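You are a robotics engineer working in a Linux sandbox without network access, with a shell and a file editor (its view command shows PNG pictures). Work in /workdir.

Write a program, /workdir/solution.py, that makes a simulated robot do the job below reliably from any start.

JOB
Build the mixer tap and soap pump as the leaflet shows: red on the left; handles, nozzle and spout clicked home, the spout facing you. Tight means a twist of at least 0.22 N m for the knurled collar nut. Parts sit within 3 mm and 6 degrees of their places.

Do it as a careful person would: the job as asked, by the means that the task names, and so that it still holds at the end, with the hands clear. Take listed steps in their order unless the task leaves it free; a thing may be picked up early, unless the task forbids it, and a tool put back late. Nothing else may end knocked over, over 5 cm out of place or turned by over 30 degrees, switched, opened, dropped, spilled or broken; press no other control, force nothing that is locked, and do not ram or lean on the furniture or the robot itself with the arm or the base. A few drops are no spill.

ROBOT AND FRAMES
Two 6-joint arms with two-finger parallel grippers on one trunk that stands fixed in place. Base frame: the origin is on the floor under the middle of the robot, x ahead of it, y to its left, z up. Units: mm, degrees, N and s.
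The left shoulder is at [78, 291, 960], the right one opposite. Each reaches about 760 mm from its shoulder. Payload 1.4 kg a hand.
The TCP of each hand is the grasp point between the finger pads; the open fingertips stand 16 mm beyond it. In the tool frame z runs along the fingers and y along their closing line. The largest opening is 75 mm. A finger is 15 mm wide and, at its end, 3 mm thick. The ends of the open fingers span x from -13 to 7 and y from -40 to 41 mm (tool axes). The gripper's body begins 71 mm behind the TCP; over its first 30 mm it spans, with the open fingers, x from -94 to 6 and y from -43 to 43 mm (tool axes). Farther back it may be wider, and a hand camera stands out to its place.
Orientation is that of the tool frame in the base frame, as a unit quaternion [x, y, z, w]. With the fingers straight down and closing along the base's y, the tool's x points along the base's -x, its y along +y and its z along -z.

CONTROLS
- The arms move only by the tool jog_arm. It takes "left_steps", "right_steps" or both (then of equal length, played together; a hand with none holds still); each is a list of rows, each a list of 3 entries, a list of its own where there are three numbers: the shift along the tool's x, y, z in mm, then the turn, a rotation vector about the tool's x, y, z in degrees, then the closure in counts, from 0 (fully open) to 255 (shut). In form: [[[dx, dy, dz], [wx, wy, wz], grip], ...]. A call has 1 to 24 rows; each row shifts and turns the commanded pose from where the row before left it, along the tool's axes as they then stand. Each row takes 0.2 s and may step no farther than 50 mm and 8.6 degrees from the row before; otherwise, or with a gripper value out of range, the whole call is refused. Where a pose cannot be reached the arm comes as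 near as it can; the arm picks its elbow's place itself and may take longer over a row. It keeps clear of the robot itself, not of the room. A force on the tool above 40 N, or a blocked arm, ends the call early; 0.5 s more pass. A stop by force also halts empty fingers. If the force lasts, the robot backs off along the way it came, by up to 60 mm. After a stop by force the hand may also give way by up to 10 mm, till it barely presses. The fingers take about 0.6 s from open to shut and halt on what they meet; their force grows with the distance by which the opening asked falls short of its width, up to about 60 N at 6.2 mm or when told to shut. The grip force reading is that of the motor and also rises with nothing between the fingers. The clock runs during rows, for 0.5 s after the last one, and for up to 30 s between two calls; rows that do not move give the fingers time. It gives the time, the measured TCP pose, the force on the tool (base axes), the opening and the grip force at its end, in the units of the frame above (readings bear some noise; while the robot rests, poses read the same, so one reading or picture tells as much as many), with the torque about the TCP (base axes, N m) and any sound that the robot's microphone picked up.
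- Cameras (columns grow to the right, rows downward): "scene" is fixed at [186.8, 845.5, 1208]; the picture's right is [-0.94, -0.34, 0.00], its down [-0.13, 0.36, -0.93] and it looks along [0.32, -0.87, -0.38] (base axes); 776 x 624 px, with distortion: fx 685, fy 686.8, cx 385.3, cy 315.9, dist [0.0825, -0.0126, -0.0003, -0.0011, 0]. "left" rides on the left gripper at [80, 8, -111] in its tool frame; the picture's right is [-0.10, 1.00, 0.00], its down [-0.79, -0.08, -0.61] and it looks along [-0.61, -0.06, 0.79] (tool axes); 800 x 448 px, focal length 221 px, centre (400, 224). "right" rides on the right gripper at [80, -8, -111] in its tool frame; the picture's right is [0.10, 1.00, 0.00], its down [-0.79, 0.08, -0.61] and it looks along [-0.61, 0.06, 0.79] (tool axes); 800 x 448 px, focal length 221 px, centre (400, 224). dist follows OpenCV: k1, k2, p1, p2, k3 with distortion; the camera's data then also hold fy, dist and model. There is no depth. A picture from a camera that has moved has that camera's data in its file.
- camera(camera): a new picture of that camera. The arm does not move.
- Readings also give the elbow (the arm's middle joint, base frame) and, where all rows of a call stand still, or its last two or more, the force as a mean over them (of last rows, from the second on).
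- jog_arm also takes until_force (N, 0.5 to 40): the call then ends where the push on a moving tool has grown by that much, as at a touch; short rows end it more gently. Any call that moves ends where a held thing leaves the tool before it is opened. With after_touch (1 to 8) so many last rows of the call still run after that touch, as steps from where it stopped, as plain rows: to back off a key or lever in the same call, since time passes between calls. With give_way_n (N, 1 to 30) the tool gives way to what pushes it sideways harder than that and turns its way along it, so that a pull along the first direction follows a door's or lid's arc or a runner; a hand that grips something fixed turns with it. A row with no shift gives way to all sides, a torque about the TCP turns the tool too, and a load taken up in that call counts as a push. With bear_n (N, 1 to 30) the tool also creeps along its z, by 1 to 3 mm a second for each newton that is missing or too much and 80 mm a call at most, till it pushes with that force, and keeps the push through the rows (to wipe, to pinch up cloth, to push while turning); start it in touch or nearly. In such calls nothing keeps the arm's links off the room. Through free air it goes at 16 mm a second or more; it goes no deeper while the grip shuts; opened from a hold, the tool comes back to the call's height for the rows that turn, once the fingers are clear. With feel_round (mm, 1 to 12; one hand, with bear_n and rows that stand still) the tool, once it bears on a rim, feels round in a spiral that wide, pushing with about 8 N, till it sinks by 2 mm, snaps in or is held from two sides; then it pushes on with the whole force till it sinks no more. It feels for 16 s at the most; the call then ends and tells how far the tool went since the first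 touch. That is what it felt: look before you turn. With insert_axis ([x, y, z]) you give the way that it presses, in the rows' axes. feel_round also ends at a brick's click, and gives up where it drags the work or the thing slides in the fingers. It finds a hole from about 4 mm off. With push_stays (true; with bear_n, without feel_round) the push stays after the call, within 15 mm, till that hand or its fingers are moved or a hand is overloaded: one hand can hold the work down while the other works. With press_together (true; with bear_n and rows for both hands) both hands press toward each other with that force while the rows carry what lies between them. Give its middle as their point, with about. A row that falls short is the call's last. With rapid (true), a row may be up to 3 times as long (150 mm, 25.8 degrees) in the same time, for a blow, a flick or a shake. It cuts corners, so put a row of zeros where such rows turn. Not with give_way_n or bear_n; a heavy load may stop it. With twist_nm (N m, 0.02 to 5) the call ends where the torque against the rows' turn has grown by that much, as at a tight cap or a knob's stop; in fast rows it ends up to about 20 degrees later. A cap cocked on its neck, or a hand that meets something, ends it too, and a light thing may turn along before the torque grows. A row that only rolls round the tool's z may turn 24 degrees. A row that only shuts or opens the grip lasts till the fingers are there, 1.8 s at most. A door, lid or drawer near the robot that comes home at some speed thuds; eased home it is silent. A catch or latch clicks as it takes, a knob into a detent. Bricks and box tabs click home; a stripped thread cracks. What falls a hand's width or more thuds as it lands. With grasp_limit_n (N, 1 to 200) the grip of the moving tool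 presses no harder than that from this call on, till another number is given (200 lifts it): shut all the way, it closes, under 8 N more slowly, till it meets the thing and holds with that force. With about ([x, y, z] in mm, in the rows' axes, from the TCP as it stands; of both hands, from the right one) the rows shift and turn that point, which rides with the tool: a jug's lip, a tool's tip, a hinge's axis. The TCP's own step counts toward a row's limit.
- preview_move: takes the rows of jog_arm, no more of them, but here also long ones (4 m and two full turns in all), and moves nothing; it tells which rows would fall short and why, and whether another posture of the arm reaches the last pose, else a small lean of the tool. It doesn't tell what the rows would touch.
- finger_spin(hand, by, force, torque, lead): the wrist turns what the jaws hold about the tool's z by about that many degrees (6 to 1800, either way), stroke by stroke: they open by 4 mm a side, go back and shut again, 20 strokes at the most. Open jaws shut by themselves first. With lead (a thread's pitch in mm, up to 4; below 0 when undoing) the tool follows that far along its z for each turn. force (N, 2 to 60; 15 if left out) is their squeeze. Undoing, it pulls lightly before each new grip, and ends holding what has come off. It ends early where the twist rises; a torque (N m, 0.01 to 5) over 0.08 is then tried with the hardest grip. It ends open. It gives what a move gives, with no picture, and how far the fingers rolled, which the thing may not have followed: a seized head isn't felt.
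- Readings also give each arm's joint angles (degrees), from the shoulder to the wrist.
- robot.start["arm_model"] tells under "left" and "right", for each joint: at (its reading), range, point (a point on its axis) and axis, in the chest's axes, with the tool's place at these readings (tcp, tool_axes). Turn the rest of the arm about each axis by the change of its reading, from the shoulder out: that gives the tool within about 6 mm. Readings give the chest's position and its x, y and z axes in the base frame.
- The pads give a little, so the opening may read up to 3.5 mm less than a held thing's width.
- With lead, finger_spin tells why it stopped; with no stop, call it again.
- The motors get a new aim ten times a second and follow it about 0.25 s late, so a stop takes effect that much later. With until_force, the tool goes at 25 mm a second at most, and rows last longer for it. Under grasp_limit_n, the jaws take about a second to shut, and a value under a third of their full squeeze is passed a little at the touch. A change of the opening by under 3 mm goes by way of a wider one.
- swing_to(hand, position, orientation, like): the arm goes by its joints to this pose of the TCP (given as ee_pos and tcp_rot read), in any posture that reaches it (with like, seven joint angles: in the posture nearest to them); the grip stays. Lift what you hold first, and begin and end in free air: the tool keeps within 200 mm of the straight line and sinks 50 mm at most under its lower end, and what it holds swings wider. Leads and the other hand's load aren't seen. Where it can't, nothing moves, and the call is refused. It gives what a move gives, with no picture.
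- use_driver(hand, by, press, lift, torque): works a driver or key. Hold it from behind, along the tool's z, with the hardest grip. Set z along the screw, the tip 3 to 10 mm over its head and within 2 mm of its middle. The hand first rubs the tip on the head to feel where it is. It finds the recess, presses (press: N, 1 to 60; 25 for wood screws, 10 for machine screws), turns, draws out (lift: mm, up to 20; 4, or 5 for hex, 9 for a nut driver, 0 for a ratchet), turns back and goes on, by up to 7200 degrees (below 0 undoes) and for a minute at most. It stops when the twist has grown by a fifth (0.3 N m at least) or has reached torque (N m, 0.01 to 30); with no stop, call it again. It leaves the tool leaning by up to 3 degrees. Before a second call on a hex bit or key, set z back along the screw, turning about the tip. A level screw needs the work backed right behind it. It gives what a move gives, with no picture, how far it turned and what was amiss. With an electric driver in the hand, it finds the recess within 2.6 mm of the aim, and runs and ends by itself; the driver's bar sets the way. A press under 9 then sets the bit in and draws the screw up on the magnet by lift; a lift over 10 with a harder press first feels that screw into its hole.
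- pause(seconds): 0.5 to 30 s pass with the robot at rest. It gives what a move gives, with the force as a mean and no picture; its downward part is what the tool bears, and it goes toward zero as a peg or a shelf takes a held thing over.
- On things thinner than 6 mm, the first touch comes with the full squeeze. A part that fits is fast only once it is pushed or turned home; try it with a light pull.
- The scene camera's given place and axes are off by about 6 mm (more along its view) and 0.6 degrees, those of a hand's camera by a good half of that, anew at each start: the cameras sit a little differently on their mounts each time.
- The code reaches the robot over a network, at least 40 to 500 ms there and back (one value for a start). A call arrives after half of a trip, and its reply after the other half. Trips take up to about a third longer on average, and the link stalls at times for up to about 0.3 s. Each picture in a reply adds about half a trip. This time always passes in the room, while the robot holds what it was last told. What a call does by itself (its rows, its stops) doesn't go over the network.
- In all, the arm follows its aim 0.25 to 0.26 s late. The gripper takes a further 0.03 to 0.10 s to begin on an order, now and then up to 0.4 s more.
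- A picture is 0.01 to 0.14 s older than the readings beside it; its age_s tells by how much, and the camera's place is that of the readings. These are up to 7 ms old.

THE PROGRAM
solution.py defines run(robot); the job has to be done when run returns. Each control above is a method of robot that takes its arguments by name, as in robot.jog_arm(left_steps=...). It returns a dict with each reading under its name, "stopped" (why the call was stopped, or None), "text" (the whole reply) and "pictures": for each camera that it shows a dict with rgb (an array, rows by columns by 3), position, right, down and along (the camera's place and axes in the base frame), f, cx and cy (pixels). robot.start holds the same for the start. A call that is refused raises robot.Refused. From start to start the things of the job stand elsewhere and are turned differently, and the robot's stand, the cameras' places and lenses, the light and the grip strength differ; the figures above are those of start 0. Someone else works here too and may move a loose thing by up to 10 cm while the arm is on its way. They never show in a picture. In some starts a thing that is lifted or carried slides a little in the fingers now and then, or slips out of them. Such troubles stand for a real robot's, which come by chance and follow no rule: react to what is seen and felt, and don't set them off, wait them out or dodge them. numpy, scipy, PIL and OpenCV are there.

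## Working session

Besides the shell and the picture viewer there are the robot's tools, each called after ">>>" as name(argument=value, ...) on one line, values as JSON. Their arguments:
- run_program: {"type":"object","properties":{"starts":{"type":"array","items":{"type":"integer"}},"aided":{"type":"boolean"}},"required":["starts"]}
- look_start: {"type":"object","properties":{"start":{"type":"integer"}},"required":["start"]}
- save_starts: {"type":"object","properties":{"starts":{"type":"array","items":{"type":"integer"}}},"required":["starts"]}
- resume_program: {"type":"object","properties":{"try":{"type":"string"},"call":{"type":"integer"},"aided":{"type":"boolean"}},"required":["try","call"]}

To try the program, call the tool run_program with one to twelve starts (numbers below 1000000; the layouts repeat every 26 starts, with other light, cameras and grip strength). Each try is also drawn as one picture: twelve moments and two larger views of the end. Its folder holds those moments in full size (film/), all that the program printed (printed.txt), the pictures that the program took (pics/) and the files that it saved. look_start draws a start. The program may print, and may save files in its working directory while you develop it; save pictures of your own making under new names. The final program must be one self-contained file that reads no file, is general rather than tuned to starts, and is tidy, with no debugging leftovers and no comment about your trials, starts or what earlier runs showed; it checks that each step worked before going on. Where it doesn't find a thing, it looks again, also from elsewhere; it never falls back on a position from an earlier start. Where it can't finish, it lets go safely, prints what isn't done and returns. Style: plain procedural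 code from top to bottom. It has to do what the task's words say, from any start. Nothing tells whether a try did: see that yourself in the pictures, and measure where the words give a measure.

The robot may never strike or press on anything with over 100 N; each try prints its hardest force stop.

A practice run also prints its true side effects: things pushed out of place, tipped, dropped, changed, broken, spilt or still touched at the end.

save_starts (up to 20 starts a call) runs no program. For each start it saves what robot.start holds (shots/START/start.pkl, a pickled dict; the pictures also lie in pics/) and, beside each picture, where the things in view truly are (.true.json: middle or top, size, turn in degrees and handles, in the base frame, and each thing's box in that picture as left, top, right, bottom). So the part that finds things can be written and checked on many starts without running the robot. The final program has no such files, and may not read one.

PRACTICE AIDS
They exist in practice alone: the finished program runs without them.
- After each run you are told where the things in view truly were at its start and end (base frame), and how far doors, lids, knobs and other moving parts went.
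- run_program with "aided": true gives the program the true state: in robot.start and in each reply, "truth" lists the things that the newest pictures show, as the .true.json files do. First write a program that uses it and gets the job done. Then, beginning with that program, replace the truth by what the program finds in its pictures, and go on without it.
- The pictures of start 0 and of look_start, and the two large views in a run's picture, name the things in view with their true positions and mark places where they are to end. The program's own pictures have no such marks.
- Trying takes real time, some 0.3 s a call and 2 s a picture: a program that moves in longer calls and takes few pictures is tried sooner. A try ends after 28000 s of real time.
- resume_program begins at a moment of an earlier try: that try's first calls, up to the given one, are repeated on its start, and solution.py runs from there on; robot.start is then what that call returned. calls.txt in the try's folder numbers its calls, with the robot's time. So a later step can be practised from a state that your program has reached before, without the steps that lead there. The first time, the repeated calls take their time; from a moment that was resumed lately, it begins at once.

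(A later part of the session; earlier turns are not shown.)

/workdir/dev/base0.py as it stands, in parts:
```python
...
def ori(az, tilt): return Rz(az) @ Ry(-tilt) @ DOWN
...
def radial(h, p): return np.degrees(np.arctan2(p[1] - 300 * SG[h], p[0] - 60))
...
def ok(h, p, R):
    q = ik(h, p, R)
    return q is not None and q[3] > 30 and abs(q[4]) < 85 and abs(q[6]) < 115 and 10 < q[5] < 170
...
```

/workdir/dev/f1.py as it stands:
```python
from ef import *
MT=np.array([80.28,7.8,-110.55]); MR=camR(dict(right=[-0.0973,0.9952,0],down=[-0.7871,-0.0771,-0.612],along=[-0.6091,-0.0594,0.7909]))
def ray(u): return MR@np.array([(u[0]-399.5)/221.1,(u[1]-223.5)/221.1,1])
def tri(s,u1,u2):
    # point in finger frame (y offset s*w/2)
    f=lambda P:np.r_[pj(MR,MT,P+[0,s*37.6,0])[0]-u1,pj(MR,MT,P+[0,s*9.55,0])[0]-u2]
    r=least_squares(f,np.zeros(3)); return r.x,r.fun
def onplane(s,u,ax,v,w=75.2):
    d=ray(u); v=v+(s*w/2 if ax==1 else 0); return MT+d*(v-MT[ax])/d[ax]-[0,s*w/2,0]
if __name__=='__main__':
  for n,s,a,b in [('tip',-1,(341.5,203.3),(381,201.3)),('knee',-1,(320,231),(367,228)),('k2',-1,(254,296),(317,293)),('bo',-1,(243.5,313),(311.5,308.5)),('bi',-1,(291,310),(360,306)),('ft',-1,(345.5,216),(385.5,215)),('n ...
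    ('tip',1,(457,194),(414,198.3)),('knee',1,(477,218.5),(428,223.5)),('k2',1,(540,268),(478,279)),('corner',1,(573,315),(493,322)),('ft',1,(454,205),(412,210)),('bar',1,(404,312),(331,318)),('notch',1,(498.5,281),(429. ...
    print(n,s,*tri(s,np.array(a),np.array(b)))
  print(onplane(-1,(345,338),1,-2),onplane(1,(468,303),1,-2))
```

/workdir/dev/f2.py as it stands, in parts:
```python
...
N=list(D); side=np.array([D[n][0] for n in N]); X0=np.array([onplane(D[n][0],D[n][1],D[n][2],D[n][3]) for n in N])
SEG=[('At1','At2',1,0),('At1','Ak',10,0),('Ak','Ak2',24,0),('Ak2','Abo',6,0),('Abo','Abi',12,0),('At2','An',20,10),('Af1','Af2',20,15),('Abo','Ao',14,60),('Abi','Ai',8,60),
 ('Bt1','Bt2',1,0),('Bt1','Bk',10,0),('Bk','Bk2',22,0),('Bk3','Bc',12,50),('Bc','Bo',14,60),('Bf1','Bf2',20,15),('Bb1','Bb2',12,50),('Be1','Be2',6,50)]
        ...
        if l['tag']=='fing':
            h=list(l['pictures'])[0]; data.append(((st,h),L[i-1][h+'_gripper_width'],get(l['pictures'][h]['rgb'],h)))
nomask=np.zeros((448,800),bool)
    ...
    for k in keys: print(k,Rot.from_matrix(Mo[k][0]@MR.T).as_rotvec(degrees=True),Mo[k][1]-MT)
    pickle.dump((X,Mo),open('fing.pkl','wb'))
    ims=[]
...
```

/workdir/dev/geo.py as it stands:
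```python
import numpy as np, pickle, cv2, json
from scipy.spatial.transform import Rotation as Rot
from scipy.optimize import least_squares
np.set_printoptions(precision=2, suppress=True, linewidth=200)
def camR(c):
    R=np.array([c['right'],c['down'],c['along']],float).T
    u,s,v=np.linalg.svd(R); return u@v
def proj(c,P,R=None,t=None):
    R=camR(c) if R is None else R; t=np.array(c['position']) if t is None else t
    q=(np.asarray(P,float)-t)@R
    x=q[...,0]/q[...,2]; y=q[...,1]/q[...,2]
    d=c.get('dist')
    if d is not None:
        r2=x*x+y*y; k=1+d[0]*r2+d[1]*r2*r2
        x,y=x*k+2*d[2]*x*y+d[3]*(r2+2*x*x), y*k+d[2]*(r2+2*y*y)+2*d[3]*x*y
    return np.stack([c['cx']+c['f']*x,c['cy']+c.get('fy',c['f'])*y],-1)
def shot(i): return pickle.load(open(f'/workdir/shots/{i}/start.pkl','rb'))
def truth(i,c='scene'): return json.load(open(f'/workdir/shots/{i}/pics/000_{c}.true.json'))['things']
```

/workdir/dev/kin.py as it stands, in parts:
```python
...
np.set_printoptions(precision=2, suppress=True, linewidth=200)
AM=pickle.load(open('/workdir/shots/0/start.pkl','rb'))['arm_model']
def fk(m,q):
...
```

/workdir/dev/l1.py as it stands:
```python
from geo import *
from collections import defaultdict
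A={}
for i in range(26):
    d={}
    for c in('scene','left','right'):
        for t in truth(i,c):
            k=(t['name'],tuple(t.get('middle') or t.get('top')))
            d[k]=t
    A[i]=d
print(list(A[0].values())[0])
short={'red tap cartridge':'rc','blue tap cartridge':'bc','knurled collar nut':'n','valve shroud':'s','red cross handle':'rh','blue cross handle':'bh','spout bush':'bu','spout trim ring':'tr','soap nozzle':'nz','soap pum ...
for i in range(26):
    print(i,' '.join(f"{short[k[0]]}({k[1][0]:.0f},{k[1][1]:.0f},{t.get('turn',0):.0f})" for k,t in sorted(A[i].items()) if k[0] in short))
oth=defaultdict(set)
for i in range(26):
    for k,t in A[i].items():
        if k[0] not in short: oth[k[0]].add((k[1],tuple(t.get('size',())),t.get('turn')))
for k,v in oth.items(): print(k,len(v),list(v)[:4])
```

```bash
cd /workdir/dev; sed -i "s/t.get('middle') or t.get('top')/t.get('centre',[0,0,0])/; s/t.get('turn',0)/t.get('yaw',0)/; s/t.get('turn')/t.get('yaw')/" l1.py; python3 l1.py | cut -c1-330; cat > r1.py <<'E'
from base0 import *
# azimuth ranges at the valves
for h,pos in(('left',(540,90)),('right',(540,-60)),('right',(540,15)),('left',(540,-10)),('right',(540,-160)),('left',(540,-60))):
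    r0=radial(h,pos)
    print(h,pos,round(r0),[(t,[a for a in(lambda L:(L[0],L[-1]) if L else ())([a for a in range(-120,121,5) if all(ok(h,[*pos,z],ori(r0+a,t)) for z in(865,900))])]) for t in(15,20,25,30,35,40,45)])
for z in(745,800,870,950,1000,1050):
    print(z,[(t,(lambda L:(L[0],L[-1]) if L else ())([r for r in range(100,800,5) if ok('left',[60+r,300,z],ori(0,t))])) for t in(0,10,20,30,35,40,45,60,90)])
E
python3 r1.py
```

```text
{'name': 'red tap cartridge', 'centre': [468.0, 380.0, 755.0], 'size': [24.0, 24.0, 51.0], 'yaw': -70.0, 'tilt': 0, 'foot_top_z': [730.0, 781.0], 'box': [585, 217, 608, 237]}
0 bh(646,99,-62) bc(424,201,-74) n(392,103,-87) n(408,322,-112) rh(708,268,-38) rc(468,380,-70) nz(489,-408,82) pu(440,-275,-90) fl(370,-275,-90) bu(395,-346,-61) tr(410,-409,-80) sp(559,-313,50) s(519,246,-111) s(600,255,-60)
1 bh(624,174,-36) bc(366,188,-111) n(412,107,-69) n(417,296,-95) rh(683,277,-77) rc(349,291,-107) nz(568,-437,107) pu(440,-275,-90) fl(370,-275,-90) bu(342,-366,-103) tr(429,-385,-67) sp(559,-313,50) s(467,206,-58) s(487,321,-93)
2 bh(641,104,-33) bc(326,124,-108) n(405,327,-94) n(412,230,-108) rh(599,306,-78) rc(323,335,-100) nz(513,-394,80) pu(440,-275,-90) fl(370,-275,-90) bu(336,-360,-112) tr(410,-395,-81) sp(559,-313,50) s(397,96,-117) s(476,306,-81)
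3 bc(386,145,-93) n(411,340,-77) n(416,211,-106) rh(633,315,-63) rc(344,313,-74) nz(585,-425,67) pu(440,-275,-90) fl(370,-275,-90) bu(367,-376,-72) tr(438,-380,-95) sp(559,-313,50) s(489,192,-83) s(523,310,-95)
4 bc(399,247,-82) n(399,322,-91) n(417,115,-91) rh(687,318,-75) rc(343,328,-54) nz(551,-418,84) pu(440,-275,-90) fl(370,-275,-90) bu(361,-362,-87) tr(434,-391,-87) sp(559,-313,50) s(463,197,-73) s(501,299,-81)
5 bc(406,125,-89) n(423,318,-101) n(425,203,-93) rh(709,282,-62) rc(359,297,-107) nz(543,-416,83) pu(440,-275,-90) fl(370,-275,-90) bu(330,-388,-106) tr(411,-406,-103) sp(559,-313,50) s(509,166,-84) s(562,340,-67)
6 bc(432,197,-96) n(405,283,-67) n(410,87,-95) rh(658,335,-72) rc(422,376,-120) nz(602,-430,68) pu(440,-275,-90) fl(370,-275,-90) bu(353,-418,-57) tr(427,-383,-87) sp(559,-313,50) s(500,307,-113) s(520,208,-85)
7 bh(588,212,-39) bc(340,134,-61) n(410,143,-82) n(426,281,-103) rh(676,327,-37) rc(396,209,-108) nz(588,-408,65) pu(440,-275,-90) fl(370,-275,-90) bu(410,-358,-63) tr(428,-425,-74) sp(559,-313,50) s(490,176,-91) s(571,337,-64)
8 bc(403,168,-93) n(338,139,-108) n(406,298,-92) rh(695,264,-69) rc(427,213,-115) nz(550,-422,73) pu(440,-275,-90) fl(370,-275,-90) bu(332,-392,-88) tr(432,-426,-91) sp(559,-313,50) s(486,187,-92) s(567,222,-127)
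9 bh(644,205,-41) bc(376,142,-121) n(410,212,-91) n(424,354,-84) rh(572,305,-80) rc(369,316,-70) nz(516,-413,72) pu(440,-275,-90) fl(370,-275,-90) bu(339,-330,-102) tr(411,-402,-75) sp(559,-313,50) s(480,281,-84) s(543,191,-114)
10 bh(613,206,-19) bc(406,93,-98) n(340,90,-113) n(427,342,-78) rh(575,314,-75) rc(359,356,-82) nz(591,-420,50) pu(440,-275,-90) fl(370,-275,-90) bu(462,-376,-95) tr(407,-399,-89) sp(559,-313,50) s(358,167,-62) s(504,210,-117)
11 bc(380,172,-123) n(403,13,-103) n(417,238,-91) rh(645,228,-48) rc(417,112,-66) nz(530,-508,96) pu(440,-375,-90) fl(370,-375,-90) bu(354,-497,-100) tr(419,-472,-89) sp(559,-413,50) s(514,77,-63) s(531,230,-78)
12 bh(602,108,-58) bc(360,15,-112) n(417,155,-98) n(538,265,-78) rh(667,224,-25) rc(372,226,-58) nz(499,-535,94) pu(440,-375,-90) fl(370,-375,-90) bu(359,-476,-97) tr(422,-468,-103) sp(559,-413,50) s(498,75,-103) s(501,184,-120)
13 bh(582,190,-17) bc(417,243,-118) n(399,109,-116) n(411,320,-83) rh(599,327,-66) rc(436,374,-89) nz(546,-416,54) pu(440,-275,-90) fl(370,-275,-90) bu(343,-412,-60) tr(421,-418,-101) sp(559,-313,50) s(488,224,-88) s(489,347,-89)
14 bh(578,197,-40) bc(388,93,-118) n(401,198,-91) n(425,342,-91) rh(642,317,-52) rc(351,279,-59) nz(604,-395,70) pu(440,-275,-90) fl(370,-275,-90) bu(415,-438,-78) tr(412,-375,-110) sp(559,-313,50) s(472,230,-88) s(540,344,-94)
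15 bh(590,207,-46) bc(399,219,-77) n(406,305,-93) n(411,136,-110) rh(588,344,-41) rc(405,377,-72) nz(591,-437,77) pu(440,-275,-90) fl(370,-275,-90) bu(357,-347,-71) tr(437,-414,-90) sp(559,-313,50) s(488,282,-86) s(496,205,-93)
16 bh(587,217,-44) bc(323,99,-100) n(406,319,-78) n(422,256,-88) rh(709,280,-86) rc(426,200,-83) nz(506,-403,105) pu(440,-275,-90) fl(370,-275,-90) bu(360,-371,-99) tr(428,-383,-94) sp(559,-313,50) s(416,93,-88) s(518,335,-88)
17 bc(337,216,-117) n(339,105,-83) n(418,281,-85) rh(622,322,-68) rc(472,364,-95) nz(512,-425,57) pu(440,-275,-90) fl(370,-275,-90) bu(356,-360,-102) tr(419,-410,-90) sp(559,-313,50) s(412,100,-70) s(512,295,-81)
18 bh(646,158,-23) bc(343,83,-71) n(381,151,-89) n(408,322,-107) rh(646,329,-39) rc(328,268,-82) nz(621,-391,90) pu(440,-275,-90) fl(370,-275,-90) bu(343,-392,-91) tr(428,-383,-103) sp(559,-313,50) s(484,245,-106)
19 bh(586,198,-36) bc(328,250,-101) n(389,129,-92) n(423,346,-85) rh(710,313,-58) rc(418,237,-65) nz(510,-438,68) pu(440,-275,-90) fl(370,-275,-90) bu(356,-384,-85) tr(424,-423,-61) sp(559,-313,50) s(483,204,-81) s(497,303,-99)
20 bc(329,163,-79) n(417,246,-105) n(524,366,-84) rh(631,320,-78) rc(436,185,-89) nz(582,-424,57) pu(440,-275,-90) fl(370,-275,-90) bu(340,-382,-111) tr(427,-388,-104) sp(559,-313,50) s(410,330,-69) s(500,194,-91)
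21 bc(408,198,-70) n(364,102,-89) n(405,298,-94) rh(600,311,-44) rc(346,258,-55) nz(611,-422,115) pu(440,-275,-90) fl(370,-275,-90) bu(339,-421,-73) tr(412,-382,-74) sp(559,-313,50) s(466,203,-93) s(488,324,-102)
22 bh(623,188,-69) bc(407,150,-125) n(405,230,-75) n(420,328,-99) rh(633,305,-38) rc(360,301,-109) nz(438,-363,100) pu(440,-275,-90) fl(370,-275,-90) bu(335,-333,-112) tr(429,-428,-98) sp(559,-313,50) s(495,319,-96) s(528,232,-93)
23 bh(625,190,-61) bc(401,266,-112) n(382,86,-64) n(402,348,-99) rh(645,346,-45) rc(325,322,-99) nz(607,-422,96) pu(440,-275,-90) fl(370,-275,-90) bu(445,-457,-106) tr(415,-393,-85) sp(559,-313,50) s(458,176,-115) s(475,313,-98)
24 bc(409,266,-103) n(361,123,-81) n(411,351,-77) rh(589,310,-34) rc(363,292,-85) nz(568,-431,84) pu(440,-275,-90) fl(370,-275,-90) bu(380,-399,-81) tr(439,-412,-87) sp(559,-313,50) s(427,171,-94) s(495,298,-82)
25 bh(443,78,-53) bc(396,188,-57) n(341,131,-101) n(410,276,-74) rh(652,302,-76) rc(417,353,-110) nz(533,-425,112) pu(440,-275,-90) fl(370,-275,-90) bu(351,-409,-56) tr(439,-426,-90) sp(559,-313,50) s(470,191,-117) s(554,349,-122)
concrete sample 1 [((380.0, -575.0, 738.0), (48.0, 75.0, 16.0), -87.0)]
oak sample 1 [((490.0, -575.0, 738.0), (48.0, 75.0, 16.0), -94.0)]
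left (540, 90) -24 [(15, []), (20, [-45, 45]), (25, [-60, 60]), (30, [-65, 65]), (35, [-70, 70]), (40, [-70, 70]), (45, [-75, 75])]
right (540, -60) 27 [(15, []), (20, [-15, 15]), (25, [-50, 50]), (30, [-60, 60]), (35, [-65, 65]), (40, [-65, 65]), (45, [-70, 70])]
right (540, 15) 33 [(15, []), (20, []), (25, []), (30, [-25, 25]), (35, [-40, 40]), (40, [-50, 50]), (45, [-55, 55])]
left (540, -10) -33 [(15, []), (20, []), (25, []), (30, [-30, 30]), (35, [-45, 45]), (40, [-50, 50]), (45, [-55, 55])]
right (540, -160) 16 [(15, [-75, 75]), (20, [-80, 80]), (25, [-80, 80]), (30, [-80, 80]), (35, [-80, 80]), (40, [-80, 80]), (45, [-80, 80])]
left (540, -60) -37 [(15, []), (20, []), (25, []), (30, []), (35, [-15, 15]), (40, [-35, 35]), (45, [-45, 45])]
745 [(0, (100, 485)), (10, (100, 525)), (20, (100, 570)), (30, (100, 610)), (35, (100, 630)), (40, (170, 650)), (45, (205, 665)), (60, (340, 710)), (90, (600, 740))]
800 [(0, (100, 480)), (10, (100, 520)), (20, (100, 565)), (30, (100, 605)), (35, (100, 625)), (40, (100, 645)), (45, (100, 665)), (60, (185, 715)), (90, (580, 755))]
870 [(0, (100, 460)), (10, (100, 505)), (20, (100, 545)), (30, (100, 590)), (35, (100, 615)), (40, (100, 635)), (45, (100, 655)), (60, (125, 710)), (90, (525, 765))]
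950 [(0, (100, 405)), (10, (100, 470)), (20, (100, 515)), (30, (100, 560)), (35, (100, 585)), (40, (100, 610)), (45, (100, 630)), (60, (125, 695)), (90, (170, 770))]
1000 [(0, (120, 330)), (10, (100, 425)), (20, (100, 485)), (30, (100, 535)), (35, (100, 560)), (40, (100, 585)), (45, (100, 605)), (60, (125, 675)), (90, (170, 760))]
1050 [(0, ()), (10, (185, 330)), (20, (125, 440)), (30, (100, 500)), (35, (100, 525)), (40, (100, 550)), (45, (100, 575)), (60, (125, 650)), (90, (170, 750))]
```

```bash
mkdir -p /workdir/dev/src; cd /workdir/dev; python3 - <<'E'
from f2 import *
X,Mo=pickle.load(open('fing.pkl','rb'))
X=X+[2,0,.5]
d=dict(zip(N,X))
for a,b,n,wm in SEG: print(a,b,wm,'[%d, %s],'%(side[N.index(a)],', '.join('%.1f'%v for v in np.r_[d[a],d[b]])))
print(pickle.load(open('par.pkl','rb')))
L=pickle.load(open('../runs/006_start9/log.pkl','rb'))
print({k:v for k,v in L[0].items() if k not in('pictures','arm_model','text','cmd')})
print({k:v for k,v in L[5]['pictures']['left'].items() if k!='rgb'}); print(L[4]['text'])
E
```

```text
At1 At2 0 [-1, 6.3, -2.2, 15.2, 5.6, 0.7, 15.7],
At1 Ak 0 [-1, 6.3, -2.2, 15.2, 7.1, -6.6, -12.7],
Ak Ak2 0 [-1, 7.1, -6.6, -12.7, 6.4, -24.6, -53.4],
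Ak2 Abo 0 [-1, 6.4, -24.6, -53.4, 4.5, -25.8, -60.1],
Abo Abi 0 [-1, 4.5, -25.8, -60.1, 5.0, -4.9, -60.5],
At2 An 10 [-1, 5.6, 0.7, 15.7, 5.5, -3.7, -53.6],
Af1 Af2 15 [-1, -6.8, 0.3, 15.5, -44.0, -1.9, -23.9],
Abo Ao 60 [-1, 4.5, -25.8, -60.1, -45.6, -23.6, -61.2],
Abi Ai 60 [-1, 5.0, -4.9, -60.5, -16.0, -5.4, -60.1],
Bt1 Bt2 0 [1, 6.3, 2.3, 15.2, 5.6, -0.7, 15.7],
Bt1 Bk 0 [1, 6.3, 2.3, 15.2, 7.2, 6.7, -12.6],
Bk Bk2 0 [1, 7.2, 6.7, -12.6, 5.0, 22.1, -44.7],
Bk3 Bc 50 [1, 4.6, 23.9, -49.5, 3.3, 24.8, -67.8],
Bc Bo 60 [1, 3.3, 24.8, -67.8, -38.3, 25.2, -67.4],
Bf1 Bf2 15 [1, -6.8, -0.3, 15.5, -45.5, 1.6, -27.8],
Bb1 Bb2 50 [1, 5.9, -31.0, -62.3, 6.1, -13.7, -62.5],
Be1 Be2 50 [1, 2.8, -35.4, -66.7, 4.9, -35.0, -72.0],
{'x0': -60, 'x1': 60, 'y0': -215, 'y1': 125, 'th': 25, 'hy': -170, 'hr': 12.1, 'hx': 0, 'vy': 75, 'fr': 28.1, 'br': 24.5, 'bz': 50, 'nr': 16.2, 'nz': 62, 'ni': 12.2, 'cr': 21, 'cz': 62.2, 'ci': 13.55, 'niz': 61, 'nrz': 61.4}
{'stopped': None, 'time_s': 0.0, 'left_ee_pos': [248.7, 475.6, 1015.3], 'left_tcp_rot': [0.0, 1.0, 0.004, -0.002], 'left_force': [0.4, 0.6, 0.1], 'left_moment': [0.02, 0.0, -0.01], 'left_gripper_width': 75.0, 'left_finger_force': 0.0, 'left_joint angles': [-36.7, 4.5, 0.0, 91.9, 83.5, 90.5, -36.7], 'left_elbow': [93.6, 321.7, 1224.4], 'right_ee_pos': [250.7, -107.6, 1016.3], 'right_tcp_rot': [-0.003, 1.0, -0.001, -0.002], 'right_force': [-0.4, -0.2, -0.2], 'right_moment': [0.0, -0.01, 0.03], 'right_gripper_width': 74.9, 'right_finger_force': 0.0, 'right_joint angles': [39.3, 7.6, 0.0, 88.3, 84.4, 89.9, 39.0], 'right_elbow': [102.8, -262.6, 1220.6], 'chest position': [0.2, -0.2, 959.9], 'chest axes': [[1.0, 0.0, 0.0], [0.0, 1.0, 0.0], [0.0, 0.0, 1.0]], 'tag': 'start'}
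{'position': array([ 345.1,  141.9, 1022.4]), 'right': array([0.33, 0.94, 0.06]), 'down': array([ 0.19, -0.13,  0.97]), 'along': array([ 0.93, -0.31, -0.22]), 'f': 221.1, 'cx': 400.0, 'cy': 224.0, 'age_s': 0.018}
time_s: 7.8
left_ee_pos: [470.6, 99.5, 989.2]
left_tcp_rot: [0.123, 0.932, -0.048, 0.337]
left_force: [-0.4, 0.6, -0.7]
left_mean force: [-0.91, 0.41, -0.32]
left_moment: [-0.01, 0.01, 0.02]
left_gripper_width: 75.0
left_finger_force: 0.0
left_joint angles: [28.0, 14.7, 0.0, 92.0, 34.2, 97.9, 10.2]
left_elbow: [136.4, 259.1, 1214.6]
right_ee_pos: [259.2, -331.9, 1000.4]
right_tcp_rot: [0.003, 1.0, -0.001, 0.0]
right_force: [-0.1, 0.6, -0.4]
right_mean force: [-0.26, 0.12, -0.24]
right_moment: [0.02, -0.02, -0.02]
right_gripper_width: 74.9
right_finger_force: 0.1
right_joint angles: [-7.4, -5.8, 0.0, 105.4, 80.3, 90.1, -7.2]
right_elbow: [54.6, -299.9, 1222.1]
left joints allow a turn about the tool's z of: [130.0, -110.0]
chest position: [0.2, -0.2, 959.9]
chest axes: [[1.0, 0.0, 0.0], [0.0, 1.0, 0.0], [0.0, 0.0, 1.0]]
```

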